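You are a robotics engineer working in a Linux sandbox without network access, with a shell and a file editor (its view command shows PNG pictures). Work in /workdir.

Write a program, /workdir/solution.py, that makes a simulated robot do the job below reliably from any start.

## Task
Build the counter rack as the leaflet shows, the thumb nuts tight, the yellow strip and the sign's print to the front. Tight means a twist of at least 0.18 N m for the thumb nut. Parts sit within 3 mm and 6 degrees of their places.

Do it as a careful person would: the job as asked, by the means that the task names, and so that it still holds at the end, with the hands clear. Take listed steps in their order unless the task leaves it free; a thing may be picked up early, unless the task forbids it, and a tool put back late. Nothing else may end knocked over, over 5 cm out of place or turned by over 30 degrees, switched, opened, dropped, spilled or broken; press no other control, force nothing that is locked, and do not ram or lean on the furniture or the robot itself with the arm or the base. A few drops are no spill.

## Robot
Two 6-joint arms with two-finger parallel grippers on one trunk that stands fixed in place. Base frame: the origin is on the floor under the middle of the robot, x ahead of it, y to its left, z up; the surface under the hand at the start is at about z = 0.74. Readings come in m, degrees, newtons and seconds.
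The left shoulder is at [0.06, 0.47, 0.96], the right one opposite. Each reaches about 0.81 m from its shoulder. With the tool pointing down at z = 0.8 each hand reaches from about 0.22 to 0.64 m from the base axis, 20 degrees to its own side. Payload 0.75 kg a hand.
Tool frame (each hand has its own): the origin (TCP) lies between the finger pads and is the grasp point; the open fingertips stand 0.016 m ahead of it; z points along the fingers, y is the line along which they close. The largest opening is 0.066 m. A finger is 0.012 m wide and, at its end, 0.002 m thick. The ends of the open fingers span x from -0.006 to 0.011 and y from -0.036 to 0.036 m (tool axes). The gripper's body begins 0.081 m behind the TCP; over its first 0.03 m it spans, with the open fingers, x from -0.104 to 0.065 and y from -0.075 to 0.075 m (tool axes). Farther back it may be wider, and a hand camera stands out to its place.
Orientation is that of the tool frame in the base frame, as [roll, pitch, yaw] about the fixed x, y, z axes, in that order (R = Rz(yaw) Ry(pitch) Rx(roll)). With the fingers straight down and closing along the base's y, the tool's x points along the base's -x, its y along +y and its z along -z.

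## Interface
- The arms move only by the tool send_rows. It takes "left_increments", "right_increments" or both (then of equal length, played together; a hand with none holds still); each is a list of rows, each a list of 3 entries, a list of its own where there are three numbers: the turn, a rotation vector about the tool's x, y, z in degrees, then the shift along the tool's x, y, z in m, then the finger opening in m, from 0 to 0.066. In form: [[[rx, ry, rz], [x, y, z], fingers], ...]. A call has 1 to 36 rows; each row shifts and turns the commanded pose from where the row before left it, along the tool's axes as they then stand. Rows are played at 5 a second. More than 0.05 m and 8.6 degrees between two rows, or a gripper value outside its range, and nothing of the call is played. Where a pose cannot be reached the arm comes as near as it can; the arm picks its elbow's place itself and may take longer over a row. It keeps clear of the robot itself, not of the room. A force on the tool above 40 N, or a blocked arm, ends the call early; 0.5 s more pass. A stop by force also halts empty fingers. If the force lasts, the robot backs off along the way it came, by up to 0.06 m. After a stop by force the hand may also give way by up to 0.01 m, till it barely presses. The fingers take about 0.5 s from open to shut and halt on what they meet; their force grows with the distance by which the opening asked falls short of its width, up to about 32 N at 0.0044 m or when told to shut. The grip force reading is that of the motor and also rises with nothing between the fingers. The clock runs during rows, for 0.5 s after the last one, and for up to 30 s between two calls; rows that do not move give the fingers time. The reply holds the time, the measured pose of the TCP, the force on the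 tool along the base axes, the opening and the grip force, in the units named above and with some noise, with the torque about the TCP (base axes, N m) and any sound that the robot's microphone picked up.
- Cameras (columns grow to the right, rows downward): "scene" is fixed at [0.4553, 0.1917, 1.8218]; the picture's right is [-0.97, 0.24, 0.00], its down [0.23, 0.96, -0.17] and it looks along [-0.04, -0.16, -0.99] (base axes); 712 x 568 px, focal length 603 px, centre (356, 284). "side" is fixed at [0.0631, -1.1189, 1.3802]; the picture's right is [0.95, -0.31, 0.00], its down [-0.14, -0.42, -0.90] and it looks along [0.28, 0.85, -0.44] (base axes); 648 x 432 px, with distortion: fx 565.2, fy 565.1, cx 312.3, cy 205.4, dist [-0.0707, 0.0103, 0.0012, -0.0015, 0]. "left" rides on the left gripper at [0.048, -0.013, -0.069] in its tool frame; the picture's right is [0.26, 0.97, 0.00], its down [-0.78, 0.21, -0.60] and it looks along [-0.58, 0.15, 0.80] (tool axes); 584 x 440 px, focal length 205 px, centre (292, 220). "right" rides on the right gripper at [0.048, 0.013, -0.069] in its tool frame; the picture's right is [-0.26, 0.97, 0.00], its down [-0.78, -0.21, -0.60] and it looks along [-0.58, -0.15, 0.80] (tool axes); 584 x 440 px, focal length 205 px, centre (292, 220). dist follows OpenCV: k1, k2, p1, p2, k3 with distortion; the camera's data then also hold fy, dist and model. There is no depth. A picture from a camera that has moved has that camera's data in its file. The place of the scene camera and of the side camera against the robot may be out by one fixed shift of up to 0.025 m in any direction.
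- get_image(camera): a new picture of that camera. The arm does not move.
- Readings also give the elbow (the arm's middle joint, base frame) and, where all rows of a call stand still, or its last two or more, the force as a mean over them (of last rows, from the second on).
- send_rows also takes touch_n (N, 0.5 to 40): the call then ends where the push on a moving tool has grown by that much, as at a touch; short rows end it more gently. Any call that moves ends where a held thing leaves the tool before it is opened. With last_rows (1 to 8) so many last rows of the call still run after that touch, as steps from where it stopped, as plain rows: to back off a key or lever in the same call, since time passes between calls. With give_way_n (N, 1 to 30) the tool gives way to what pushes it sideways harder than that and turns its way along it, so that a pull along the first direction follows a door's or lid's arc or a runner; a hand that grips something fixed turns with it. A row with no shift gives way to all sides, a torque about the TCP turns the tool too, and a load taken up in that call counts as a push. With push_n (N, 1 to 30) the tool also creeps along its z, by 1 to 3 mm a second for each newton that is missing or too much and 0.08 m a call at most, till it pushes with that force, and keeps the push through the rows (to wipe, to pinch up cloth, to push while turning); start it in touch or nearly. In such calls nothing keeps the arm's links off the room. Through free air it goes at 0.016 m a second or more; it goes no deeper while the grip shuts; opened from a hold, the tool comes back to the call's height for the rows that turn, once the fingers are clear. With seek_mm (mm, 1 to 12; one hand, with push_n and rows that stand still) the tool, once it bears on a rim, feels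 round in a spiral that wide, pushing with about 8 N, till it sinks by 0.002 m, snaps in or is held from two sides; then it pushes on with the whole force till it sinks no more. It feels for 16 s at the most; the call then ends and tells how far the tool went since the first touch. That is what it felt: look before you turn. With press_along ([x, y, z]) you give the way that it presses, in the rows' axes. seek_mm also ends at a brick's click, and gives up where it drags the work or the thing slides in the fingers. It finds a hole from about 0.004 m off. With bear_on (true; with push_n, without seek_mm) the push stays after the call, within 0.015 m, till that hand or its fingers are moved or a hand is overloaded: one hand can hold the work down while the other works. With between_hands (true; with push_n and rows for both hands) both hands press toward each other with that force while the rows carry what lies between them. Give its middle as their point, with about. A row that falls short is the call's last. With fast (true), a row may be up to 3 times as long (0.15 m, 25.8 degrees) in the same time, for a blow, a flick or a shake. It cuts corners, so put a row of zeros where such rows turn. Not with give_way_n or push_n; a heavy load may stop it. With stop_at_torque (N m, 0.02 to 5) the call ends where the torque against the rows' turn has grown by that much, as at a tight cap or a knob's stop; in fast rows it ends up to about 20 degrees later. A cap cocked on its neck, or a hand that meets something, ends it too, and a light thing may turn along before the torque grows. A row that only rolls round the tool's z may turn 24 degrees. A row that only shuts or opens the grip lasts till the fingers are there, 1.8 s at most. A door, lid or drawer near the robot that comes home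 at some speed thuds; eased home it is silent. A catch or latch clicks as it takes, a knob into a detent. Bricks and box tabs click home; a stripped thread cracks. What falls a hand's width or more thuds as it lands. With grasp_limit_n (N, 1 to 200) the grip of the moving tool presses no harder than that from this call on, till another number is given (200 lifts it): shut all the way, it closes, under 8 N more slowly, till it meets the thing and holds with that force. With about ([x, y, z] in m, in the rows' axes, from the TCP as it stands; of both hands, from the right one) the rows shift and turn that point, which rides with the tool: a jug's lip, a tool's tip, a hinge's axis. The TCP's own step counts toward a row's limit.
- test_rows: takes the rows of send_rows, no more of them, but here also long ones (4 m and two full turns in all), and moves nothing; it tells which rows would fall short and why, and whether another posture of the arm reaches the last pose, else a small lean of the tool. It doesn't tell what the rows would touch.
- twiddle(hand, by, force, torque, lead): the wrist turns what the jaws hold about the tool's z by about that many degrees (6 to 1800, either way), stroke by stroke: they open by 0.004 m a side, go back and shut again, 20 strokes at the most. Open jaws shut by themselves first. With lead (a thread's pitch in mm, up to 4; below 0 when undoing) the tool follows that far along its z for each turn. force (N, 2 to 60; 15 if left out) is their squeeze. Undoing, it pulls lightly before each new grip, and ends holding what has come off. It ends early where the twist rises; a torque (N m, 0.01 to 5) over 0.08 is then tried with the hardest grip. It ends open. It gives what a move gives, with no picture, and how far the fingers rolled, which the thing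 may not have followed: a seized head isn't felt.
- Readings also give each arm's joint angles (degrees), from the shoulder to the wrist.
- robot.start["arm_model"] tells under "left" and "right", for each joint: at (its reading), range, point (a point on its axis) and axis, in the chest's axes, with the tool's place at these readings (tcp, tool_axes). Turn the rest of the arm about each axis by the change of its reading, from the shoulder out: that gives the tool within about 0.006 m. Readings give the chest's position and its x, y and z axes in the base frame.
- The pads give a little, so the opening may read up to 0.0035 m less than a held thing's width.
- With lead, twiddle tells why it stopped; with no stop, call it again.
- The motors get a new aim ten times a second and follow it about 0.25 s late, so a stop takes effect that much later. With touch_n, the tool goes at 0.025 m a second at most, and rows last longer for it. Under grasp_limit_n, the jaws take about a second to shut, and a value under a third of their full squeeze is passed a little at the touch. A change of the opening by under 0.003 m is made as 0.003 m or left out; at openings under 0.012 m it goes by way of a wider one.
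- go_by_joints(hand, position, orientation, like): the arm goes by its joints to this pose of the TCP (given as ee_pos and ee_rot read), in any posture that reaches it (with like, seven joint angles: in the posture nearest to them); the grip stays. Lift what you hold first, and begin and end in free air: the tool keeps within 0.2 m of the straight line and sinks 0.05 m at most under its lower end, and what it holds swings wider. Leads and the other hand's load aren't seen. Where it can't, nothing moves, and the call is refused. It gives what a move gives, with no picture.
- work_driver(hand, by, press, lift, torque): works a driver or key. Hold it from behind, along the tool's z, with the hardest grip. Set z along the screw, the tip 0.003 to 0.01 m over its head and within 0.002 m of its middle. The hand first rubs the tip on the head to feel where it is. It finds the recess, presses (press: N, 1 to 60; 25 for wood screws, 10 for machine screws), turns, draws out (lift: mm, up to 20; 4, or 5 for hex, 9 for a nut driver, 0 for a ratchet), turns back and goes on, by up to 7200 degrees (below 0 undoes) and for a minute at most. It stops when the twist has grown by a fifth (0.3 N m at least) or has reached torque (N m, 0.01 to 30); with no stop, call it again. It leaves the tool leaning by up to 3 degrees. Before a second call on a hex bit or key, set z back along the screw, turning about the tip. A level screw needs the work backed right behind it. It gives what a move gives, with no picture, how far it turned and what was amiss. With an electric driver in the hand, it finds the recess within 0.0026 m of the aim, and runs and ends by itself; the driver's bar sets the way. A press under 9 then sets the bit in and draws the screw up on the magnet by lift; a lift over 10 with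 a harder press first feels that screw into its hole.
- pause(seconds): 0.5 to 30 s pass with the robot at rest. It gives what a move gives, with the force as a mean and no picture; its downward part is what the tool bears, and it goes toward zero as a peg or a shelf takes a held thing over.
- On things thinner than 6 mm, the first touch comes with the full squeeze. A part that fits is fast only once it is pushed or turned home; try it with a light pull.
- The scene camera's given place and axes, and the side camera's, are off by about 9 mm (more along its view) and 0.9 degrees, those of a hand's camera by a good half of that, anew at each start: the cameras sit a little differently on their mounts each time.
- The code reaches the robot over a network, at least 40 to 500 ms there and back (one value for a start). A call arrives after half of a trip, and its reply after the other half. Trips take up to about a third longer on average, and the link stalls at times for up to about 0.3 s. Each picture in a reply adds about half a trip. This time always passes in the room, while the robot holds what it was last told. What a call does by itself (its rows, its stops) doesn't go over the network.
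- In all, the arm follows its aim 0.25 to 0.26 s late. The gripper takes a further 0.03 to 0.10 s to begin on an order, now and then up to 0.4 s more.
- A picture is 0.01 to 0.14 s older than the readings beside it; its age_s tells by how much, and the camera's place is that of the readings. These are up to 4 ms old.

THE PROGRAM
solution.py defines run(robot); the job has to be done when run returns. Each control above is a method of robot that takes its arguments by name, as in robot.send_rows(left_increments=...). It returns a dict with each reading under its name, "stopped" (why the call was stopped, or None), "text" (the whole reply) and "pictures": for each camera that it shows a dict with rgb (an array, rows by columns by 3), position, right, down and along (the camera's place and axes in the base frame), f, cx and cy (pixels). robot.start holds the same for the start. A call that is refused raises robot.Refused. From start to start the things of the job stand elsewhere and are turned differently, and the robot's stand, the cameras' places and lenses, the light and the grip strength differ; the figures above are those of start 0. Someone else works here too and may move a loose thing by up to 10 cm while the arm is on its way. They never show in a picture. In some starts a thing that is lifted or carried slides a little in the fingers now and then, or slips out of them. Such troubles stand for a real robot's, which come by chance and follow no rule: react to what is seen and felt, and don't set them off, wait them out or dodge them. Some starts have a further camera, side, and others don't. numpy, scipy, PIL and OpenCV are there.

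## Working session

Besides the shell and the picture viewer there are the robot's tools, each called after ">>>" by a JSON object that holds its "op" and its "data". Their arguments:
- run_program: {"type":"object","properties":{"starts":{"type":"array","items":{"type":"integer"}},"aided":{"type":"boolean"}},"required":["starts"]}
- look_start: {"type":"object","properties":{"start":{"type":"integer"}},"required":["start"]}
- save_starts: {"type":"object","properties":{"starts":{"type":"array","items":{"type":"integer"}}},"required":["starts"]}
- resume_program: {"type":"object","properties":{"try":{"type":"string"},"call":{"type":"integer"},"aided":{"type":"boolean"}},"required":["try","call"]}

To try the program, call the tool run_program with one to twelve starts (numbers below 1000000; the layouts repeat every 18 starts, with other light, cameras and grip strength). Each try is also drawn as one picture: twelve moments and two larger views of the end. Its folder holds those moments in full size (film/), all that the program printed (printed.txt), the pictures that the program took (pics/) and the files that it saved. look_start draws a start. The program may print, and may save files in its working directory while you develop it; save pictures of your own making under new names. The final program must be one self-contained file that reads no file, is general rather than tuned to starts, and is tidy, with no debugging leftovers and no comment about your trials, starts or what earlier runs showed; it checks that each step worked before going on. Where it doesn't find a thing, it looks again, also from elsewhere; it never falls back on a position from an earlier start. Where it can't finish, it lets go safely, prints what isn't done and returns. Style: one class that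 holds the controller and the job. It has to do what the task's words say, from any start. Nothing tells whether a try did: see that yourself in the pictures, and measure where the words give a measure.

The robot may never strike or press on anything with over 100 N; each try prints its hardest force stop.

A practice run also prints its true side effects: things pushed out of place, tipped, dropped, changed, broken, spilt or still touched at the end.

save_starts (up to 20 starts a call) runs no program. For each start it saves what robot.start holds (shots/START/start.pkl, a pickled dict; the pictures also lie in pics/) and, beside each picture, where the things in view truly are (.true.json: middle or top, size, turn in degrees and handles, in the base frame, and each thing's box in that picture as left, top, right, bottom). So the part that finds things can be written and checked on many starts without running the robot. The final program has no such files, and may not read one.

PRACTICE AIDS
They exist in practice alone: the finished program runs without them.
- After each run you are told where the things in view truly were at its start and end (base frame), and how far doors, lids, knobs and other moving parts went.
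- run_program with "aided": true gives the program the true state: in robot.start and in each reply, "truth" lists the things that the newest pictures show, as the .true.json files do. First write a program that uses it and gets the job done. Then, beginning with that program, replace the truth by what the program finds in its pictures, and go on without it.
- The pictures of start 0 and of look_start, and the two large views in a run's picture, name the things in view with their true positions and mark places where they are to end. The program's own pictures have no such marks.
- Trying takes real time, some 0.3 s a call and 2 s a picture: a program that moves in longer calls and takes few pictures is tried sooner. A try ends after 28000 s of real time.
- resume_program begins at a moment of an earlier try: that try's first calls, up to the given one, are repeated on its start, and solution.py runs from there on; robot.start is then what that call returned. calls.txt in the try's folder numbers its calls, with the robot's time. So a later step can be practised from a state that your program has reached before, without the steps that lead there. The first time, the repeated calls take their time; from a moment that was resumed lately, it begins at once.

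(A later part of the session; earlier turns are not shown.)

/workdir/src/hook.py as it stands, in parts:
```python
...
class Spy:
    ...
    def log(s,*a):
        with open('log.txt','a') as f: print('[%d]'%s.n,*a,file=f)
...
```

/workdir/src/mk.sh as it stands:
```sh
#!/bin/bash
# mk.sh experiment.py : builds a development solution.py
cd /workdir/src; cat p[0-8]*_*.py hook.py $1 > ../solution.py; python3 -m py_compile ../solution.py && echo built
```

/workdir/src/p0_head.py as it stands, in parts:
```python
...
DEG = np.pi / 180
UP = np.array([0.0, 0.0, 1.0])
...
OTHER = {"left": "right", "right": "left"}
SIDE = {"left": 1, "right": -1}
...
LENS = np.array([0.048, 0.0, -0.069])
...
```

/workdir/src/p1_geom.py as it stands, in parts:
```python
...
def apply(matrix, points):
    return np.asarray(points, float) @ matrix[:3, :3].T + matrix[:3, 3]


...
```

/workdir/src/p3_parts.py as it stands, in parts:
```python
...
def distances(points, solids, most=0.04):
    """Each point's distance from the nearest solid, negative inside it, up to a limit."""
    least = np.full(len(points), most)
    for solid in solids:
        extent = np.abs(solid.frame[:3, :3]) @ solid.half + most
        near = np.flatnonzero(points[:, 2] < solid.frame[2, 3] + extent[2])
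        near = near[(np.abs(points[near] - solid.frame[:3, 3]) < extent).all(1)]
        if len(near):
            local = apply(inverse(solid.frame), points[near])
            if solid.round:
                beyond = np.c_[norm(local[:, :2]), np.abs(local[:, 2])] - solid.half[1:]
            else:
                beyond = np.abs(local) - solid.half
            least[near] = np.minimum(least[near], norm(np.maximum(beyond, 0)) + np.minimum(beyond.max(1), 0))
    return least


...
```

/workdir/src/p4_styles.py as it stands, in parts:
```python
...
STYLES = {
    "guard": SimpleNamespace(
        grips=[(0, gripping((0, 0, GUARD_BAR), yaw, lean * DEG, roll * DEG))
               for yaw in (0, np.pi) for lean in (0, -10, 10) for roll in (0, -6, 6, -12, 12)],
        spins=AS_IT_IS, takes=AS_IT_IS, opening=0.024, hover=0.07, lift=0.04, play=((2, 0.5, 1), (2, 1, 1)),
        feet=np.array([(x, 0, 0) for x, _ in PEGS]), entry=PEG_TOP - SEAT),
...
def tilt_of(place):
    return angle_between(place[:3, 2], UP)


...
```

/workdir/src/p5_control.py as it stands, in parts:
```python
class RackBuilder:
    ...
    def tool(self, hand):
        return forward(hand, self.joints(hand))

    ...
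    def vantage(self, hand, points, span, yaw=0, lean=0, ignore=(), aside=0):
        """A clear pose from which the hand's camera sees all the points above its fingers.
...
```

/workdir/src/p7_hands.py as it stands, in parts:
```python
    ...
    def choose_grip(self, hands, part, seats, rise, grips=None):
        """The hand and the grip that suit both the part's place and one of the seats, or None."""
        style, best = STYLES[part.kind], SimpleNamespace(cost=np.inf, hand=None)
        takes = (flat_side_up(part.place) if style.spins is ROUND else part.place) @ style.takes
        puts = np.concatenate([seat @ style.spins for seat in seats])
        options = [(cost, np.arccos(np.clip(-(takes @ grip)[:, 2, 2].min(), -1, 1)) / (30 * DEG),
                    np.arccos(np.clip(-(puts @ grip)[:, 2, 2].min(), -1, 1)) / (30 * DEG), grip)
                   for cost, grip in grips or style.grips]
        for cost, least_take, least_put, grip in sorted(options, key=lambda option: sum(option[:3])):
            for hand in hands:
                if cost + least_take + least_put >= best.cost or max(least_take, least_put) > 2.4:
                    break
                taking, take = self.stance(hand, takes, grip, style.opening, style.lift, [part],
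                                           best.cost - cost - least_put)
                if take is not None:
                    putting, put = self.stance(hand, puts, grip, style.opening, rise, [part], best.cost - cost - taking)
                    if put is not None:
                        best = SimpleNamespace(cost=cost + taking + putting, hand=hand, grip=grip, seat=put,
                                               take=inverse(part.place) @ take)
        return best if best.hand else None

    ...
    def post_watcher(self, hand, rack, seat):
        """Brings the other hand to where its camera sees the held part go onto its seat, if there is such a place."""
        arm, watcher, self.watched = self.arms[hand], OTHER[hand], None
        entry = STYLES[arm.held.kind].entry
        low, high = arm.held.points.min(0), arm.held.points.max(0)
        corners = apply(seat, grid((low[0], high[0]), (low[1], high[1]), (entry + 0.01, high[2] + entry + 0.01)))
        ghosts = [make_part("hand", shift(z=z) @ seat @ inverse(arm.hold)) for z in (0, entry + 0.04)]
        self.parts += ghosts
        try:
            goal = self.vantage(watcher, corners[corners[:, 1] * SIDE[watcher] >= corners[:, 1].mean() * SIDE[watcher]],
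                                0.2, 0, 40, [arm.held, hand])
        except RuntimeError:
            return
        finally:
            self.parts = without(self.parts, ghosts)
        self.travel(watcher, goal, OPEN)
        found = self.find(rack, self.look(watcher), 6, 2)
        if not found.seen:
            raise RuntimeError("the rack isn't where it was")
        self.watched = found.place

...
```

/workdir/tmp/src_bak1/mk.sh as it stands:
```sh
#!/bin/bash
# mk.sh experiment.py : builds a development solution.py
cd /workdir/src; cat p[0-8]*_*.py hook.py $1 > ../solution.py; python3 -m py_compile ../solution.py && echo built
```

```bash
            if pair[0][0] != pair[1][0]:
                apart = [left[1, 3] > right[1, 3] + 0.06
                         and distances(apply(left, BODY_POINTS), moved(right, HAND_SOLIDS)).min() > 0.022
                         for left, right in zip(*(tools[key] for key in zip(HANDS, pair)))]
                count = int(np.cumprod(apart).sum())
                if count > best[0]:
                    best = count, pair
        if best[1] is None:
            raise RuntimeError("the hands can't get at the base")
        return best

    def slide_base(self, route):
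        """Slides the base along a route, as far as one setting of the shut fingers in two sockets allows."""
        places = [level(self.base.place, TABLE)] + [lying_at(state) for state in route]
        count, sockets = self.choose_pins(places)
        paths = {}
        for hand, socket in zip(HANDS, sockets):
            tool = self.pin(hand, self.base.place, socket)
            self.travel(hand, self.raised(hand, tool, tool[2, 3] + 0.06), 0)
            if not self.sight([self.base], self.look(hand), 7, 3).seen:
                raise RuntimeError("the base isn't where it was")
            tool = self.pin(hand, self.base.place, socket)
            self.move(hand, shift(z=0.016) @ tool)
            self.settle(hand, shift(z=0.016) @ tool, across=1.5 * MM, angle=2 * DEG)
            self.move(hand, tool, 0.04)
            error = pose(tool[:3, 3] - self.pin(hand, places[0], socket)[:3, 3])
            paths[hand] = [backward(hand, error @ self.pin(hand, place, socket)) for place in places[:count]]
        self.follow(paths, 0.05, rest=2)
        for _ in range(2):
            for hand, arm in self.arms.items():
                arm.bias = arm.bias + 0.8 * (arm.goal - self.joints(hand))
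            self.play({hand: [self.aim_for(hand, arm.goal)] for hand, arm in self.arms.items()}, rest=2)
        self.shift_parts(self.with_load(self.base), places[count - 1] @ inverse(self.base.place))
        for hand in HANDS:
            self.arms[hand].bias = np.zeros(6)
            self.relax(hand)
        for hand in HANDS:
            self.rise(hand, 0.05)
            self.move(hand, self.raised(hand, shift(-0.02, 0.1 * SIDE[hand]) @ self.planned(hand), 0.93), 0.2, rest=0)
        return route[count - 1:]

    def place_base(self):
        """Slides and turns the base until it faces the robot with all its studs in reach."""
        for _ in range(3):
            self.examine(self.base)
            route = base_route(self.base.place, without(self.parts, self.with_load(self.base)), self.table_edge)
            if not route:
                return
            while route:
                route = self.slide_base(route)
            self.base.examined = False
        if abs(wrap(heading(self.base.place[:3, 0]) - FACING)) > 20 * DEG:
            raise RuntimeError("the base doesn't come to face the front")

    # ---------------------------------------------------------------- fitting the parts

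    def holder(self, kind):
        return next((hand for hand, arm in self.arms.items() if arm.held and arm.held.kind == kind), None)

    def mount(self, part, rack, local):
        """Takes a part to its seat on the rack, lets go of it and checks that it stands there."""
        style, hand = STYLES[part.kind], self.holder(part.kind)
        if hand is None:
            self.examine(part.carrier or part)
            if part is self.sign:
                self.examine(part)
            choice = self.choose_grip(HANDS, part, [rack[0].place @ local], style.entry + 0.012)
            if choice is None:
                raise RuntimeError("there is no grip for the %s" % part.kind)
            self.pick(part, choice)
            hand = choice.hand
        arm = self.arms[hand]
        seat = self.stance(hand, rack[0].place @ local @ style.spins, inverse(arm.hold), style.opening,
                           style.entry + 0.006, [part])[1]
        if seat is None:
            raise RuntimeError("the %s can't be brought to its place as it is held" % part.kind)
        local = inverse(rack[0].place) @ seat
        self.watcher = OTHER[hand]
        self.post_watcher(hand, rack, seat)
        self.insert(hand, rack, local)
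        self.let_go(hand)
        part.carrier = self.base
        if self.watched is None:
            self.watcher, self.watched = hand, rack[0].place
        twist = self.watch(rack, part, spread(part.place, part.place, (0.8, 0.8, 1), (1.5, 1.5, 0.5)))
        if twist is None:
            raise RuntimeError("the %s isn't seen in its place" % part.kind)
        part.place = part.place @ from_twist(twist)
        _, above, tilt = self.miss(part, rack[0].place @ local)
        if above > 3 * MM or tilt > 3.5 * DEG:
            raise RuntimeError("the %s doesn't stand straight in its place" % part.kind)
        part.fitted = True

    def loose(self, kind):
        """The parts of a kind that aren't fitted yet: first one that is held, then from left to right."""
        return sorted((part for part in self.of_kind(kind) if not part.fitted),
                      key=lambda part: (all(arm.held is not part for arm in self.arms.values()),
                                        part.carrier is not self.base, -part.place[1, 3]))

    def fit_guard(self):
        self.mount(self.guard, [self.base], shift(0, PEGS[0][1], SEAT))

    def fit_post(self, socket):
        self.mount(self.loose("post")[0], [self.base], shift(*socket, SEAT))

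    def fit_pan(self):
        posts = self.of_kind("post")
        studs = np.array([apply(inverse(self.base.place) @ post.place, (0, 0, POST_TOP)) for post in posts])
        self.mount(self.pan, [self.base] + posts, shift(*studs[:, :2].mean(0), SEAT + POST_SHOULDER))

    def fit_sign(self):
        self.mount(self.sign, [self.pan], shift(0, SLOT_Y, PAN_FLOOR))

    # ---------------------------------------------------------------- the thumb nuts

    def stud_seats(self, hand, socket):
        """Poses of a nut that has just slipped onto a stud, tilted as little as the hand's reach demands."""
        foot = apply(self.pan.place, (*socket, POST_TOP - POST_SHOULDER - STYLES["nut"].entry))
        for tilt in range(0, 10, 2):
            seat = pointing(hand, foot, 0, tilt * DEG) @ turn(0, np.pi)
            if reachable(hand, shift(z=0.012) @ seat @ turn(2, np.pi) @ NUT_GRIP, REACH - 0.003):
                return seat
        raise RuntimeError("a stud is out of reach")

    def fetch_nut(self, hand, seat):
        """Gets an upright nut into a hand, from above; rights it or hands it on by way of a free spot if need be."""
        for _ in range(5):
            holder = self.holder("nut")
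            if holder is None:
                if not self.loose("nut"):
                    raise RuntimeError("no nut is found")
                nut = min(self.loose("nut"), key=lambda part: norm(part.place[:3, 3] - seat[:3, 3]))
                self.examine_nut(nut)
                choice = self.choose_grip([hand], nut, [seat], 0.01, [(0, NUT_GRIP)])
                if choice:
                    return self.pick(nut, choice)
                spots = self.free_spots(nut, 0.045)
                near = [pose(spot) for spot in spots if reachable(hand, pointing(hand, spot + 0.06 * UP, np.pi))]
                choice = (self.choose_grip(HANDS, nut, sorted(near, key=lambda p: -p[2, 3])[:12], 0.02)
                          or self.choose_grip(HANDS, nut, [lying for spot in spots for lying in resting_poses(
                              spot, NUT_RADIUS, NUT_HEIGHT)[2:]], 0.02))
                if choice is None:
                    raise RuntimeError("there is no grip for a nut")
                self.pick(nut, choice)
                self.set_down(choice.hand, choice.seat)
            elif holder == hand and tilt_of(inverse(self.arms[hand].hold @ NUT_GRIP)) < 5 * DEG:
                return None
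            else:
                self.put_aside(holder)
        raise RuntimeError("the nut doesn't come to stand upright")

    def put_aside(self, hand):
        """Sets the held part down on a free spot of the table."""
        arm = self.arms[hand]
        spots = self.free_spots(arm.held, 0.03 + norm(arm.held.points[:, :2]).max())
        seats = np.array([pose(spot) @ spin for spot in spots for spin in ROUND[::2]])
        seat = self.stance(hand, seats, inverse(arm.hold), STYLES[arm.held.kind].opening, 0.02, [arm.held])[1]
        if seat is None:
            raise RuntimeError("there is no room to put the %s down" % arm.held.kind)
        self.set_down(hand, seat)

    def regrip(self, hand, tool):
        """Lets go of the nut on its stud, rolls the wrist back, grips again and presses down lightly."""
        arm, goal = self.arms[hand], backward(hand, tool)
        arm.goal, arm.way = np.r_[goal[:5], arm.goal[5]], np.zeros(6)
        rows = self.rows_along({hand: [self.aim_for(hand, arm.goal)]})[hand] + self.rows_still(hand, 1)
        rows += self.rows_still(hand, 1, STYLES["nut"].opening)
        rows += self.rows_roll(hand, -STROKE / 2 - arm.goal[5], 23.5 * DEG) + self.rows_still(hand, 1)
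        rows += self.rows_still(hand, 2, 0)
        rows += self.rows_along({hand: [self.pressing_aim(hand, -4 * UP)]})[hand] + self.rows_still(hand, 1)
        self.send({hand: rows})
        if not 0.021 < self.opening(hand) < 0.03:
            raise RuntimeError("the nut has come off its stud")

    def twist(self, hand):
        return abs(self.reading[hand + "_wrist_torque"] @ self.tool(hand)[:3, 2])

    def tighten(self, hand, seat):
        """Runs the nut down its stud stroke by stroke and tightens it; gives the twist that was reached."""
        run = POST_TOP - POST_SHOULDER - PAN_FLOOR - STYLES["nut"].entry
        for stroke in range(14):
            tool = shift(z=-min(run, PITCH * stroke * STROKE / (2 * np.pi))) @ seat @ NUT_GRIP
            self.regrip(hand, tool)
            if not self.send({hand: self.rows_roll(hand, STROKE, 12 * DEG)}, stop_at_torque=0.1):
                break
        else:
            raise RuntimeError("the nut turns without drawing tight")
        self.regrip(hand, shift(z=-run) @ seat @ NUT_GRIP)
        most = 0
        for _ in range(30):
            self.send({hand: self.rows_roll(hand, (3 if most > 0.2 else 6) * DEG, 3.1 * DEG) + self.rows_still(hand, 1)})
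            most = max(most, self.twist(hand))
            if most > TIGHT:
                break
        return most

    def fit_nut(self, hand, socket):
        arm, self.watched = self.arms[hand], None
        self.fetch_nut(hand, self.stud_seats(hand, socket))
        nut = arm.held
        seat = self.stance(hand, self.stud_seats(hand, socket) @ ROUND, inverse(arm.hold), STYLES["nut"].opening,
                           0.008, [nut])[1]
        if seat is None:
            raise RuntimeError("the nut can't be brought to its stud as it is held")
        local = inverse(self.pan.place) @ seat
        self.make_room(hand, seat[:3, 3])
        self.insert(hand, [self.pan], local)
        nut.place, nut.carrier, arm.held = self.tool(hand) @ arm.hold, self.base, None
        twist = self.tighten(hand, pose(nut.place[:3, 3], seat[:3, :3]))
        self.relax(hand)
        self.set_grip(hand, STYLES["nut"].opening)
        self.rise(hand, 0.05)
        nut.place, nut.fitted = self.pan.place @ shift(*socket, PAN_FLOOR), True
        view = self.look(hand)
        self.sight([self.pan], view, 2, 1)
        found = self.find([nut], view, 1.5, 0)
        print("nut tightened to %.2f N m" % twist)

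    # ---------------------------------------------------------------- the job

    def recover(self):
        """Draws both hands up from whatever they are at, and looks at the table anew."""
        for hand, arm in self.arms.items():
            self.relax(hand)
            if arm.held is None and self.tool(hand)[2, 3] < 0.95:
                self.set_grip(hand, min(OPEN, self.opening(hand) + 0.012) if self.opening(hand) > 0.002 else 0)
            if self.tool(hand)[2, 3] < 1:
                self.rise(hand, 0.05)
        if self.scene_fix is not None:
            self.survey()

    def attempt(self, name, step):
        """Does a step, with a fresh look at the table after each fault; tells whether it worked."""
        for tries in range(5):
            try:
                if tries:
                    self.recover()
                step()
                return True
            except (RuntimeError, self.robot.Refused) as fault:
                print("%s: %s" % (name, fault))
        return False

    def steps(self):
        return ([("finding the parts", self.get_bearings), ("the base", self.place_base), ("the guard", self.fit_guard)]
                + [("post %d" % (k + 1), partial(self.fit_post, socket)) for k, socket in enumerate(SOCKETS)]
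                + [("the top pan", self.fit_pan)]
                + [("nut %d" % (k + 1), partial(self.fit_nut, *stud)) for k, stud in enumerate(zip(STUD_HANDS, SOCKETS))]
                + [("the sign", self.fit_sign)])

    def withdraw(self):
        for hand, arm in self.arms.items():
            if arm.held:
                self.put_aside(hand)
            self.park(hand)

    def build(self):
        undone = list(dropwhile(lambda step: self.attempt(*step), self.steps()))
        self.attempt("clearing the hands", self.withdraw)
        print("Not done: " + ", ".join(name for name, _ in undone) if undone else "The rack is built.")
E
cat > p9_tail.py <<'E'


def run(robot):
    RackBuilder(robot).build()
E
python3 - <<'E'
def sub(f,a,b,n=1):
    s=open(f).read(); assert a in s,(f,a); open(f,'w').write(s.replace(a,b,n))
sub('p0_head.py','from types import','from functools import partial\nfrom itertools import dropwhile, permutations, takewhile\nfrom types import')
sub('p3_parts.py','WIRE, GUARD_BAR','PITCH, STROKE, TIGHT = 0.001, 300 * DEG, 0.3\nWIRE, GUARD_BAR')
sub('p5_control.py','self.scene_fix = self.table_edge = self.watched = None','self.scene_fix = self.table_edge = self.watcher = self.watched = None')
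E
cat > hook.py <<'E'

import pickle, time, os, traceback
np.set_printoptions(precision=4, suppress=True, linewidth=170)
NAMES={'rack base':'base','top pan':'pan','rack post':'post','thumb nut':'nut','wire guard':'guard','price sign':'sign','post board':'post board','sign board':'sign board'}
def tw(M): t=to_twist(M); return np.r_[t[:3]*1e3,t[3:]/DEG].round(1)
class Spy:
    def __init__(s,robot): s.r=robot; s.start=robot.start; s.Refused=robot.Refused; s.n=0; s.calls=[]; s.truth=robot.start.get('truth'); s.t=0
    def __getattr__(s,name):
        def call(**kw):
            s.n+=1
            try: r=getattr(s.r,name)(**kw)
            except s.Refused as e:
                s.log('REFUSED',name,e); raise
            if r.get('truth'): s.truth=r['truth']
            s.t=r.get('t',s.t)
            s.calls.append((s.n,name,kw,{k:v for k,v in r.items() if k not in('pictures',)}))
            if r.get('stopped'): s.log('STOP',name,r['stopped'][:150])
            ex=[k for k in r if not k.startswith(('left_','right_','chest')) and k not in('t','stopped','text','pictures','truth','taken') and 'allow' not in k and not k.startswith('stop')]
            if ex: s.log('EXTRA',name,str({k:r[k] for k in ex})[:300])
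            return r
        return call
    def log(s,*a):
        with open('log.txt','a') as f: print('[%d]'%s.n,*a,file=f)
DEV=[None]; _locate=locate; _joined=joined
def joined(parts):
    o=_joined(parts)
    if len(parts)>1: o.__name__=parts[0].kind.replace(' ','')+'+'
    return o
def locate(views,outline,place,basis,solids=()):
    f=_locate(views,outline,place,basis,solids); s=DEV[0]; name=outline.__name__.replace('_outline','')
    if not s.quiet:
        s.log('  fit',views[0].__dict__.get('hand'),name,f.count,round(f.share,2),'strain',round(f.strain,1),tw(inverse(place)@f.place),'sd',(norm(f.doubt[:3])*1e3).round(1))
        for v in views: s.draw(v,[(outline,f.place)],name,solids)
    return f
def quietly(name):
    def call(s,*a):
        q,s.quiet=s.quiet,True
        try: return getattr(RackBuilder,name)(s,*a)
        finally: s.quiet=q
    return call
class Dev(RackBuilder):
    def __init__(s,robot):
        super().__init__(Spy(robot)); s.views=[]; s.quiet=False; s.log=s.robot.log; DEV[0]=s
    calibrate=quietly('calibrate'); spot_flat=quietly('spot_flat')
    def look(s,hand):
        v=super().look(hand)
        s.views.append(dict(n=s.robot.n,hand=hand,camera=v.camera,tool=v.tool,joints=v.joints,opening=v.opening,focal=v.focal,centre=v.centre,doubt=1.5,
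            parts=[(p.kind,p.place.copy()) for p in s.parts],hold={h:(a.held.kind,a.hold.copy()) if a.held else None for h,a in s.arms.items()},tools={h:s.tool(h) for h in HANDS},truth=s.robot.truth))
        v.n=s.robot.n
        return v
    def settle(s,hand,goal,point=PINCH,**kw):
        n=s.robot.n; e0=apply(s.tool(hand),point)-apply(goal,point); ok=super().settle(hand,goal,point,**kw)
        s.log('settle',hand,ok,s.robot.n-n,(e0*1e3).round(1),'->',((apply(s.tool(hand),point)-apply(goal,point))*1e3).round(1),tw(s.tool(hand)@inverse(goal))[3:]); return ok
    def survey(s):
        try: super().survey()
        finally: s.log('SURVEY edge',s.table_edge,'leaflet',s.leaflet.place[:2,3],[(p.kind,s.err(p)) for p in s.parts if p.kind in FLAT or p.kind=='nut'])
    def err(s,p):
        c=apply(p.place,(p.points.min(0)+p.points.max(0))/2); T=s.true(p.kind,c)
        if not T: return c.round(3).tolist()
        return ((c-T[0][0])*1e3).round().astype(int).tolist()+([round(wrap(heading(p.place[:3,0])-T[0][1]*DEG)/DEG)] if p.kind not in('nut','post') else [])
    def examine_nut(s,nut):
        if nut.examined: return
        try: quietly('examine_nut')(s,nut)
        finally: s.log('nut examined',nut.examined,s.err(nut),'tilt',round(tilt_of(nut.place)/DEG),s.true('nut',nut.place[:3,3]))
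    def pick(s,part,c):
        t=part.place@c.take@c.grip; u=c.seat@c.grip
        s.log('PICK',part.kind,c.hand,'cost %.1f'%c.cost,'lean',round(180-tilt_of(t)/DEG),round(180-tilt_of(u)/DEG),(backward(c.hand,t)/DEG).round(),(backward(c.hand,u)/DEG).round(),'to',c.seat[:3,3])
        super().pick(part,c); s.log('  held',tw(s.arms[c.hand].hold@c.grip),'open',s.opening(c.hand),s.true(part.kind,part.place[:3,3]))
    def miss(s,part,seat):
        m=super().miss(part,seat); s.log('miss',part.kind,tw(inverse(seat)@part.place),'TRUE',s.true_rel(part)); return m
    def true_rel(s,part):
        ref='pan' if part.kind in('nut','sign') else 'base'; B=s.true(ref); T=s.true(part.kind,part.place[:3,3])
        if not(B and T): return None
        M=shift(*B[0][0][:2],TABLE)@turn(2,B[0][1]*DEG)
        return (apply(inverse(M),T[0][0])*1e3).round(1),'tilt',T[0][2],'yaw',round(wrap((T[0][1]-B[0][1])*DEG)/DEG),T[0][3]
    def slide_base(s,route):
        r=super().slide_base(route); s.log('SLID',len(route),len(r),s.base.place[:2,3],round(heading(s.base.place[:3,0])/DEG)); return r
    def regrip(s,hand,tool):
        s.state(hand,'  turned'); super().regrip(hand,tool)
    def twist(s,hand):
        t=super().twist(hand); s.log('  twist %.2f'%t,round(s.read_joints(hand)[5]/DEG,1)); return t
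    def attempt(s,name,step):
        if s.only and name not in s.only: return True
        s.log('=====',name,'t',s.robot.t,'cpu',round(time.process_time()))
        def wrapped():
            try: step()
            except Exception as e: s.log('FAULT',e,[f.name for f in traceback.extract_tb(e.__traceback__)][1:]); raise
        ok=super().attempt(name,wrapped); s.checkpoint(name.replace(' ','')); s.dump(); return ok
    def recover(s):
        s.faults+=1
        if s.faults>s.max_faults: raise KeyboardInterrupt
        super().recover()
    only=None; faults=0; max_faults=5
    def draw(s,view,items,name,solids=()):
        im=cv2.resize((255*(view.rgb[...,::-1]/255.)**.7).astype(np.uint8),None,fx=2,fy=2,interpolation=cv2.INTER_CUBIC)
        for outline,place in items:
            _,px,_=edges_in(view,outline,place,solids)
            for u in px[in_sight(view,px)]: cv2.circle(im,tuple((((u+.5)*2-.5)*16).round().astype(int)),14,(0,255,0),-1,cv2.LINE_AA,4)
        cv2.imwrite('v%03d_%s.jpg'%(getattr(view,'n',0),name.replace(' ','')),im,[1,80])
    def true(s,kind,near=None):
        T=[t for t in s.robot.truth or [] if NAMES.get(t['name'])==kind]
        if near is not None: T=sorted(T,key=lambda t:norm(np.array(t['centre'][:2])-near[:2]))[:1]
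        return [(t['centre'],t.get('yaw'),t.get('tilt'),t.get('foot_top_z')) for t in T]
    def state(s,hand,note=''):
        r=s.reading; s.log(note,hand,'tcp',s.tool(hand)[:3,3],'F',r.get(hand+'_mean force',r[hand+'_wrist_force']),'T',r[hand+'_wrist_torque'],'open',r[hand+'_opening'],r[hand+'_gripper_force'],'lag',((s.arms[hand].aim-s.read_joints(hand))/DEG).round(1))
    def checkpoint(s,name):
        st={k:v for k,v in s.__dict__.items() if k not in('robot','reading','views','log','only','faults','max_faults')}
        parts=s.parts+[a.held for a in s.arms.values() if a.held]
        for p in parts: p.outline=None
        pickle.dump(st,open('ck_%s.pkl'%name,'wb'))
        for p in parts: p.outline=KINDS[p.kind][0]
        s.log('CHECKPOINT',name)
    def restore(s,path):
        s.__dict__.update(pickle.load(open(path,'rb')))
        for p in s.parts:
            q=make_part(p.kind,p.place); p.outline,p.solids,p.points=q.outline,q.solids,q.points
    def dump(s):
        pickle.dump(s.views,open('views.pkl','wb')); pickle.dump(s.robot.calls,open('calls.pkl','wb'))
def run(robot):
    d=Dev(robot); t=time.time()
    try: experiment(d)
    except (Exception,KeyboardInterrupt):
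        print(traceback.format_exc()[-600:])
    finally: d.dump(); print('real',round(time.time()-t),'cpu',round(time.process_time()),'calls',d.robot.n)
E
echo 'def experiment(s): s.build()' > xa.py; ./mk.sh xa.py
cat > ../tmp/fk/dry.py <<'E'
# logic-only dry run: perfect motion and an oracle for vision
import sys,time,os,glob,json; sys.path[:0]=['/workdir','/workdir/src']
import numpy as np, solution as S, fake, lib
from types import SimpleNamespace as NS
S.lag=lambda q,w:np.zeros(6); S.Dev.draw=lambda *a:None; S.Dev.dump=lambda s:None; S.Dev.checkpoint=lambda s,n:None
def loc(v,o,p,b,so=()):
    flip=o.__name__[:3] in('bas','pan','sig') and getattr(loc,'last',None) is not None and loc.v is v[0] and loc.o==o.__name__ and (loc.last[:3,0]@p[:3,0])<0
    loc.last,loc.v,loc.o=p,v[0],o.__name__
    return NS(place=p,share=1,count=100,merit=100-flip,strain=0,doubt=S.spread(p,p,.2,.1),information=np.eye(6))
S.locate=loc
class D(S.Dev):
    def get_bearings(s):
        for h in S.HANDS: s.park(h)
        P,s.table_edge=lib.layout(s.n0); s.scene_fix=np.eye(4)
        for k in('base','pan','post board','sign board','leaflet'):
            p=s.of_kind(k)[0]; s.shift_parts(s.with_load(p),[q for q in P if q.kind==k][0].place@S.inverse(p.place))
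        T={tuple(t['centre']):t for f in glob.glob(f'/workdir/shots/{s.n0}/pics/*.true.json') for t in json.load(open(f))['things'] if t['name']=='thumb nut'}
        for t in T.values(): s.parts.append(S.make_part('nut',S.pose(t['centre'])@S.turn(2,(90 if t['tilt']==106 else 0)*S.DEG)@S.turn(1,t['tilt']*S.DEG)@S.shift(z=-.01525)))
    def examine_nut(s,nut):
        if not nut.examined: s.close_look(nut,.15,8); s.close_look(nut,.15,40,50); nut.examined=True
    def opening(s,h): return .026 if s.arms[h].grip==0 and s.pan.fitted else s.arms[h].grip
    def twist(s,h): return .35
    def survey(s): pass
    max_faults=0
class F(fake.Fake):
    k=0
    def send_rows(s,**kw):
        r=super().send_rows(**kw)
        if 'stop_at_torque' in kw:
            s.k+=1
            if s.k%8==0: r['stopped']='torque'
        s.t=getattr(s,'t',0)+.9+.2*len(kw.get('left_increments') or kw['right_increments']); r['t']=round(s.t); return r
for n in map(int,sys.argv[1:]):
    os.makedirs(str(n),exist_ok=True); os.chdir(str(n)); open('log.txt','w').close()
    d=D(F(n)); d.n0=n; t=time.process_time(); print('== layout',n)
    try: d.build()
    except KeyboardInterrupt: pass
    print('calls',d.robot.n,'t',d.robot.t,'cpu',round(time.process_time()-t)); os.chdir('..')
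E
sed -i 's/assert np.linalg.norm(a)<8.6 and np.linalg.norm(b)<.05/assert (np.linalg.norm(a)<8.6 or (a[:2]==[0,0] and b==[0,0,0] and abs(a[2])<=24)) and np.linalg.norm(b)<.05/' fake.py
cd ../tmp/fk; python3 dry.py 1 2>&1 | tail -30
```

```text
built
== layout 1
nut 1: need at least one array to concatenate
calls 166 t 260 cpu 6
```

```bash
cd /workdir/tmp/fk; grep -v "fit \|settle\|miss" 1/log.txt | cut -c1-220 | tail -32
```

```text
[0] ===== finding the parts t 0 cpu 1
[4] ===== the base t 9 cpu 1
[23] SLID 9 0 [0.403 0.012] -90
[26] ===== the guard t 57 cpu 2
[28] PICK guard left cost 0.1 lean 0 0 [-18.  44.  70.   0.  66.  72.] [-59.  46.  65.   0.  69.  31.] to [0.335 0.012 0.756]
[35]   held [-0.  0. -0.  0.  0. -0.] open 0 [([0.558, 0.31, 0.779], -90.0, 0, [0.75, 0.808])]
[51] ===== post 1 t 92 cpu 2
[54] PICK post right cost 2.5 lean 35 35 [ 42.  36.  82. -40.  49.  81.] [55. 57. 41.  4. 47. -7.] to [0.451 0.107 0.756]
[61]   held [ 0. -0.  0. -0.  0.  0.] open 0 [([0.533, -0.171, 0.819], -90.0, 0, [0.75, 0.888])]
[77] ===== post 2 t 132 cpu 2
[77] PICK post right cost 1.8 lean 25 25 [ 32.  29.  91. -20.  41.  45.] [63. 50. 50. -2. 55.  4.] to [0.355 0.107 0.756]
[84]   held [-0. -0. -0.  0.  0.  0.] open 0 [([0.533, -0.227, 0.819], -90.0, 0, [0.75, 0.888])]
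[100] ===== post 3 t 162 cpu 3
[100] PICK post right cost 0.0 lean 0 0 [ 22.  37.  72.   0.  71. -23.] [45. 46. 54. -0. 80. -0.] to [ 0.451 -0.083  0.756]
[107]   held [ 0.  0. -0. -0. -0. -0.] open 0 [([0.533, -0.283, 0.819], -90.0, 0, [0.75, 0.888])]
[118] ===== post 4 t 188 cpu 4
[118] PICK post right cost 0.0 lean 0 0 [15. 33. 78.  0. 68.  0.] [53. 32. 79. -0. 69. -7.] to [ 0.355 -0.083  0.756]
[125]   held [ 0. -0. -0. -0. -0. -0.] open 0 [([0.533, -0.339, 0.819], -90.0, 0, [0.75, 0.888])]
[136] ===== the top pan t 215 cpu 6
[138] PICK pan left cost 0.4 lean 0 0 [-26.  20. 131.   0.  29.  78.] [-60.  39.  61.  -0.  79.  30.] to [0.403 0.012 0.88 ]
[145]   held [ 0. -0.  0. -0. -0. -0.] open 0 [([0.409, 0.32, 0.751], -104.0, 0, [0.74, 0.762])]
[161] ===== nut 1 t 249 cpu 6
[166] FAULT need at least one array to concatenate ['fit_nut', 'fetch_nut', 'choose_grip']
```

```bash
cd /workdir/src; cat > ../tmp/ed.py <<'E'
import os
def sub(f,a,b,n=1):
    f=os.path.join('/workdir/src',f); s=open(f).read(); assert a in s,(f,a); open(f,'w').write(s.replace(a,b,n))
def between(f,a,b,new):
    f=os.path.join('/workdir/src',f); s=open(f).read(); i=s.index(a); j=s.index(b,i) if b else len(s); open(f,'w').write(s[:i]+new+s[j:])
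E
cd ../tmp; python3 - <<'E'
from ed import *
sub('p3_parts.py','np.full(len(points), most)','np.full(len(points), float(most))')
between('p7_hands.py','        entry = STYLES[arm.held.kind].entry\n','        ghosts =','''        entry, feet = STYLES[arm.held.kind].entry, STYLES[arm.held.kind].feet
        marks = np.vstack([apply(seat, feet + (entry + z) * UP) for z in (0.004, arm.held.points[:, 2].max() / 2)]
                          + [apply(rack[0].place, 0.02 * UP)])
''')
sub('p7_hands.py','''self.vantage(watcher, corners[corners[:, 1] * SIDE[watcher] >= corners[:, 1].mean() * SIDE[watcher]],
                                0.2, 0, 40, [arm.held, hand])''','self.vantage(watcher, marks, 0.2, 0, 40, [arm.held, hand])')
sub('p7_hands.py','''        puts = np.concatenate([seat @ style.spins for seat in seats])
''','''        if not seats:
            return None
        puts = np.concatenate([seat @ style.spins for seat in seats])
''')
sub('hook.py','''    def miss(s''','''    def post_watcher(s,hand,rack,seat):
        super().post_watcher(hand,rack,seat); t=s.tool(OTHER[hand]); s.log('WATCHER',s.watched is not None,apply(t,LENS)-seat[:3,3],round(180-tilt_of(t)/DEG))
    def miss(s''')
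E
cd ../src; ./mk.sh xa.py; cd ../tmp/fk; (python3 dry.py 0 1 2 3 4 5 6 7 8 > a.txt 2>&1 &  python3 dry.py 9 10 11 12 13 14 15 16 17 > b.txt 2>&1; wait); cat a.txt b.txt | grep -v "^nut tight" | cut -c1-200
```

```text
built
== layout 0
the base: the hands can't get at the base
calls 6 t 14 cpu 1
== layout 1
The rack is built.
calls 399 t 919 cpu 8
== layout 2
the base: the hands can't get at the base
calls 23 t 49 cpu 1
== layout 3
The rack is built.
calls 399 t 929 cpu 10
== layout 4
post 1: the right hand has no clear way
calls 62 t 123 cpu 3
== layout 5
The rack is built.
calls 399 t 922 cpu 9
== layout 6
the top pan: the left hand has no clear way
calls 146 t 230 cpu 4
== layout 7
the base: the hands can't get at the base
calls 6 t 14 cpu 0
== layout 8
the base: the hands can't get at the base
calls 23 t 51 cpu 1
== layout 9
the base: the hands can't get at the base
calls 6 t 13 cpu 1
== layout 10
the base: the hands can't get at the base
calls 6 t 12 cpu 0
== layout 11
post 1: the right hand has no clear way
calls 51 t 96 cpu 2
== layout 12
The rack is built.
calls 399 t 926 cpu 9
== layout 13
the base: the hands can't get at the base
calls 6 t 11 cpu 0
== layout 14
the base: the hands can't get at the base
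calls 6 t 11 cpu 0
== layout 15
The rack is built.
calls 399 t 921 cpu 9
== layout 16
The rack is built.
calls 399 t 920 cpu 8
== layout 17
The rack is built.
calls 492 t 1115 cpu 10
```

```bash
cd /workdir; ls; wc -l src/*.py; cat mk.sh; cat src/xa.py
```

```text
__pycache__
dev
pics
runs
shots
solution.py
src
start0
tmp
tools_m.py
tools_v.py
     2 src/an1.py
    41 src/f1.py
    30 src/fake.py
   126 src/hook.py
    85 src/lib.py
    42 src/p0_head.py
   123 src/p1_geom.py
   244 src/p2_vision.py
   261 src/p3_parts.py
   128 src/p3b_survey.py
    58 src/p4_styles.py
   379 src/p5_control.py
   173 src/p6_survey.py
   211 src/p7_hands.py
   281 src/p8_job.py
     4 src/p9_tail.py
    34 src/x1.py
    29 src/x2.py
    34 src/x3.py
    29 src/x4.py
    31 src/x5.py
    26 src/x6.py
    22 src/x7.py
    20 src/x8.py
     1 src/xa.py
  2414 total
def experiment(s): s.build()cat: mk.sh: No such file or directory
```

```bash
cd /workdir; cat src/p0_head.py src/p1_geom.py
```

```text
"""Builds the counter rack: guard, posts, top pan, thumb nuts and sign, in the leaflet's order.

Poses are 4x4 matrices, lengths metres and angles radians. A part's own frame has x along its
length, y towards its rear and z up, with the origin in the middle of its underside.
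"""
from functools import partial
from itertools import dropwhile, permutations, takewhile
from types import SimpleNamespace

import cv2
import numpy as np
from scipy.optimize import least_squares
from scipy.spatial.transform import Rotation

MM = 1e-3
DEG = np.pi / 180
UP = np.array([0.0, 0.0, 1.0])
TABLE = 0.74

# The arms.
HANDS = ("left", "right")
OTHER = {"left": "right", "right": "left"}
SIDE = {"left": 1, "right": -1}
SHOULDER = {hand: np.array([0.06, 0.47 * SIDE[hand], 0.96]) for hand in HANDS}
UPPER_ARM = np.array([0.05955, 0.0, 0.3])
FOREARM = 0.3
HAND_LENGTH = 0.1997
REACH = 0.592
JOINT_LOW = np.array([-170, -100, 13, -168, 10, -168]) * DEG
JOINT_HIGH = np.array([170, 68, 165, 168, 120, 168]) * DEG
STIFFNESS = np.array([43.0, 106.0, 140.0, 10.0, 37.0, 10.0])
OPEN = 0.066
LENS = np.array([0.048, 0.0, -0.069])
PINCH = np.array([0.003, 0.0, 0.008])

# Colour contrasts, as weights on the logarithms of red, green and blue.
BRIGHT = np.array([1.0, 1.0, 1.0]) / 3
BLUE = np.array([-1.0, 0.0, 1.0])
RED = np.array([1.0, -1.0, 0.0])
YELLOW = np.array([0.0, 1.0, -1.0])
ANY = np.zeros(3)


def pose(position=(0, 0, 0), rotation=None):
    matrix = np.eye(4)
    matrix[:3, 3] = position
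    if rotation is not None:
        matrix[:3, :3] = rotation
    return matrix


def shift(x=0.0, y=0.0, z=0.0):
    return pose((x, y, z))


def turn(axis, angle):
    """Rotation about the x (0), y (1) or z (2) axis."""
    matrix = np.eye(4)
    i, j = (axis + 1) % 3, (axis + 2) % 3
    matrix[i, i] = matrix[j, j] = np.cos(angle)
    matrix[j, i], matrix[i, j] = np.sin(angle), -np.sin(angle)
    return matrix


def inverse(matrix):
    return pose(-matrix[:3, :3].T @ matrix[:3, 3], matrix[:3, :3].T)


def from_twist(twist):
    return pose(twist[:3], Rotation.from_rotvec(twist[3:]).as_matrix())


def to_twist(matrix):
    return np.r_[matrix[:3, 3], Rotation.from_matrix(matrix[:3, :3]).as_rotvec()]


def apply(matrix, points):
    return np.asarray(points, float) @ matrix[:3, :3].T + matrix[:3, 3]


def norm(vectors):
    return np.linalg.norm(vectors, axis=-1)


def unit(vectors):
    return vectors / (norm(vectors)[..., None] + 1e-12)


def wrap(angle, period=2 * np.pi):
    return (angle + period / 2) % period - period / 2


def heading(vector):
    return np.arctan2(vector[1], vector[0])


def angle_between(a, b):
    return np.arccos(np.clip(unit(a) @ unit(b), -1, 1))


def level(matrix, height=None):
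    """The upright pose with the same place and heading."""
    x, y, z = matrix[:3, 3]
    return shift(x, y, z if height is None else height) @ turn(2, heading(matrix[:3, 0]))


def blend(a, b, share):
    return a @ from_twist(share * to_twist(inverse(a) @ b))


def forward(hand, q):
    """Tool pose for six joint angles."""
    elbow = pose(SHOULDER[hand]) @ turn(2, q[0]) @ turn(1, q[1]) @ pose(UPPER_ARM)
    wrist = elbow @ turn(1, q[2] - np.pi / 2) @ shift(FOREARM)
    tool = turn(0, q[3]) @ turn(1, q[4]) @ turn(0, q[5]) @ turn(1, np.pi / 2)
    return wrist @ tool @ shift(z=HAND_LENGTH)


def to_wrist(hand, tool):
    """Vector from the shoulder to the wrist."""
    return tool[:3, 3] - HAND_LENGTH * tool[:3, 2] - SHOULDER[hand]


def backward(hand, tool):
    """Joint angles for a tool pose, with the elbow up and the wrist bent downwards."""
    wrist, upper = to_wrist(hand, tool), norm(UPPER_ARM)
    crank = np.arctan2(UPPER_ARM[0], UPPER_ARM[2])
    bend = np.arccos(np.clip((wrist @ wrist - upper ** 2 - FOREARM ** 2) / (2 * upper * FOREARM), -1, 1))
    waist, elbow = heading(wrist), bend + crank
    shoulder = (np.arctan2(norm(wrist[:2]), wrist[2]) - crank
                - np.arctan2(FOREARM * np.sin(bend), upper + FOREARM * np.cos(bend)))
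    rest = inverse(turn(2, waist) @ turn(1, shoulder + elbow - np.pi / 2)) @ tool @ turn(1, -np.pi / 2)
    return np.array([waist, shoulder, elbow, np.arctan2(rest[1, 0], -rest[2, 0]),
                     np.arccos(np.clip(rest[0, 0], -1, 1)), np.arctan2(rest[0, 1], rest[0, 2])])


def reachable(hand, tool, reach=REACH):
    q = backward(hand, tool)
    return norm(to_wrist(hand, tool)) <= reach and (q > JOINT_LOW).all() and (q < JOINT_HIGH).all()


def jacobian(hand, q, point):
    """Motion of a point that rides with the tool, and the tool's turning, per joint angle."""
    tool = forward(hand, q)
    columns = []
    for step in np.eye(6) * 1e-6:
        moved = forward(hand, q + step) @ inverse(tool)
        columns.append(np.r_[apply(moved, point) - point, to_twist(moved)[3:]] / 1e-6)
    return np.array(columns).T


def lag(q, way):
    """How far each joint's aim has to lead for the joint to move forwards (1) or backwards (-1)."""
    lean = q[1] / DEG
    ahead = np.array([0.16, -0.007 * lean, 0.25, 0.22, 0.3, 0.18])
    behind = np.array([-0.19, -1.85 - 0.027 * lean, -0.85, -0.12, -0.38, -0.18])
    return ((ahead + behind) / 2 + way * (ahead - behind) / 2) * DEG


def pointing(hand, position, yaw, tilt=0.0):
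    """Tool pose with the fingers down, its x at this heading, then tilted away from the shoulder."""
    outward = heading(np.asarray(position) - SHOULDER[hand])
    lean = turn(2, outward) @ turn(1, -tilt) @ turn(2, -outward)
    return pose(position) @ lean @ turn(2, yaw) @ turn(0, np.pi)
```

```bash
cd /workdir; ls dev tmp tmp/fk | head -100; find . -name mk.sh; cat src/mk.sh
```

```text
dev:
a1.py
a2.py
a3.py
a4.py
a5.py
a6.py
a7.py
a8.py
a9.py
ck.py
e1.py
e2.py
e3.py
ef.py
kin.py
xlib.py

tmp:
a.png
a.py
b.png
b.py
c.py
cal.pkl
d.py
e.py
ed.py
f.py
fk
lay.py
m0.png
m1.png
m2.png
old_p6_hands.py
pan.pkl
panposes.pkl
src_bak1
t1.py
t2.py
t3.py
t4.py
t5.py

tmp/fk:
0
1
10
11
12
13
14
15
16
17
2
3
4
5
6
7
8
9
a.txt
b.txt
calls.pkl
ck_cal.pkl
ck_drag.pkl
ck_guard.pkl
ck_on.pkl
ck_over.pkl
ck_posts.pkl
dry.py
log.txt
t.py
v003_nut.jpg
v010_nut.jpg
v015_nut.jpg
v015_pan.jpg
v025_guard.jpg
v032_held.jpg
v035_base.jpg
v035_held.jpg
v056_post.jpg
v062_held.jpg
v066_base.jpg
v066_held.jpg
v084_post.jpg
v091_held.jpg
v094_base.jpg
v094_held.jpg
v111_post.jpg
v116_held.jpg
v120_base.jpg
v120_held.jpg
v138_post.jpg
v145_held.jpg
v149_base.jpg
v149_held.jpg
views.pkl
./src/mk.sh
./tmp/src_bak1/mk.sh
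#!/bin/bash
# mk.sh experiment.py : builds a development solution.py
cd /workdir/src; cat p[0-8]*_*.py hook.py $1 > ../solution.py; python3 -m py_compile ../solution.py && echo built
```

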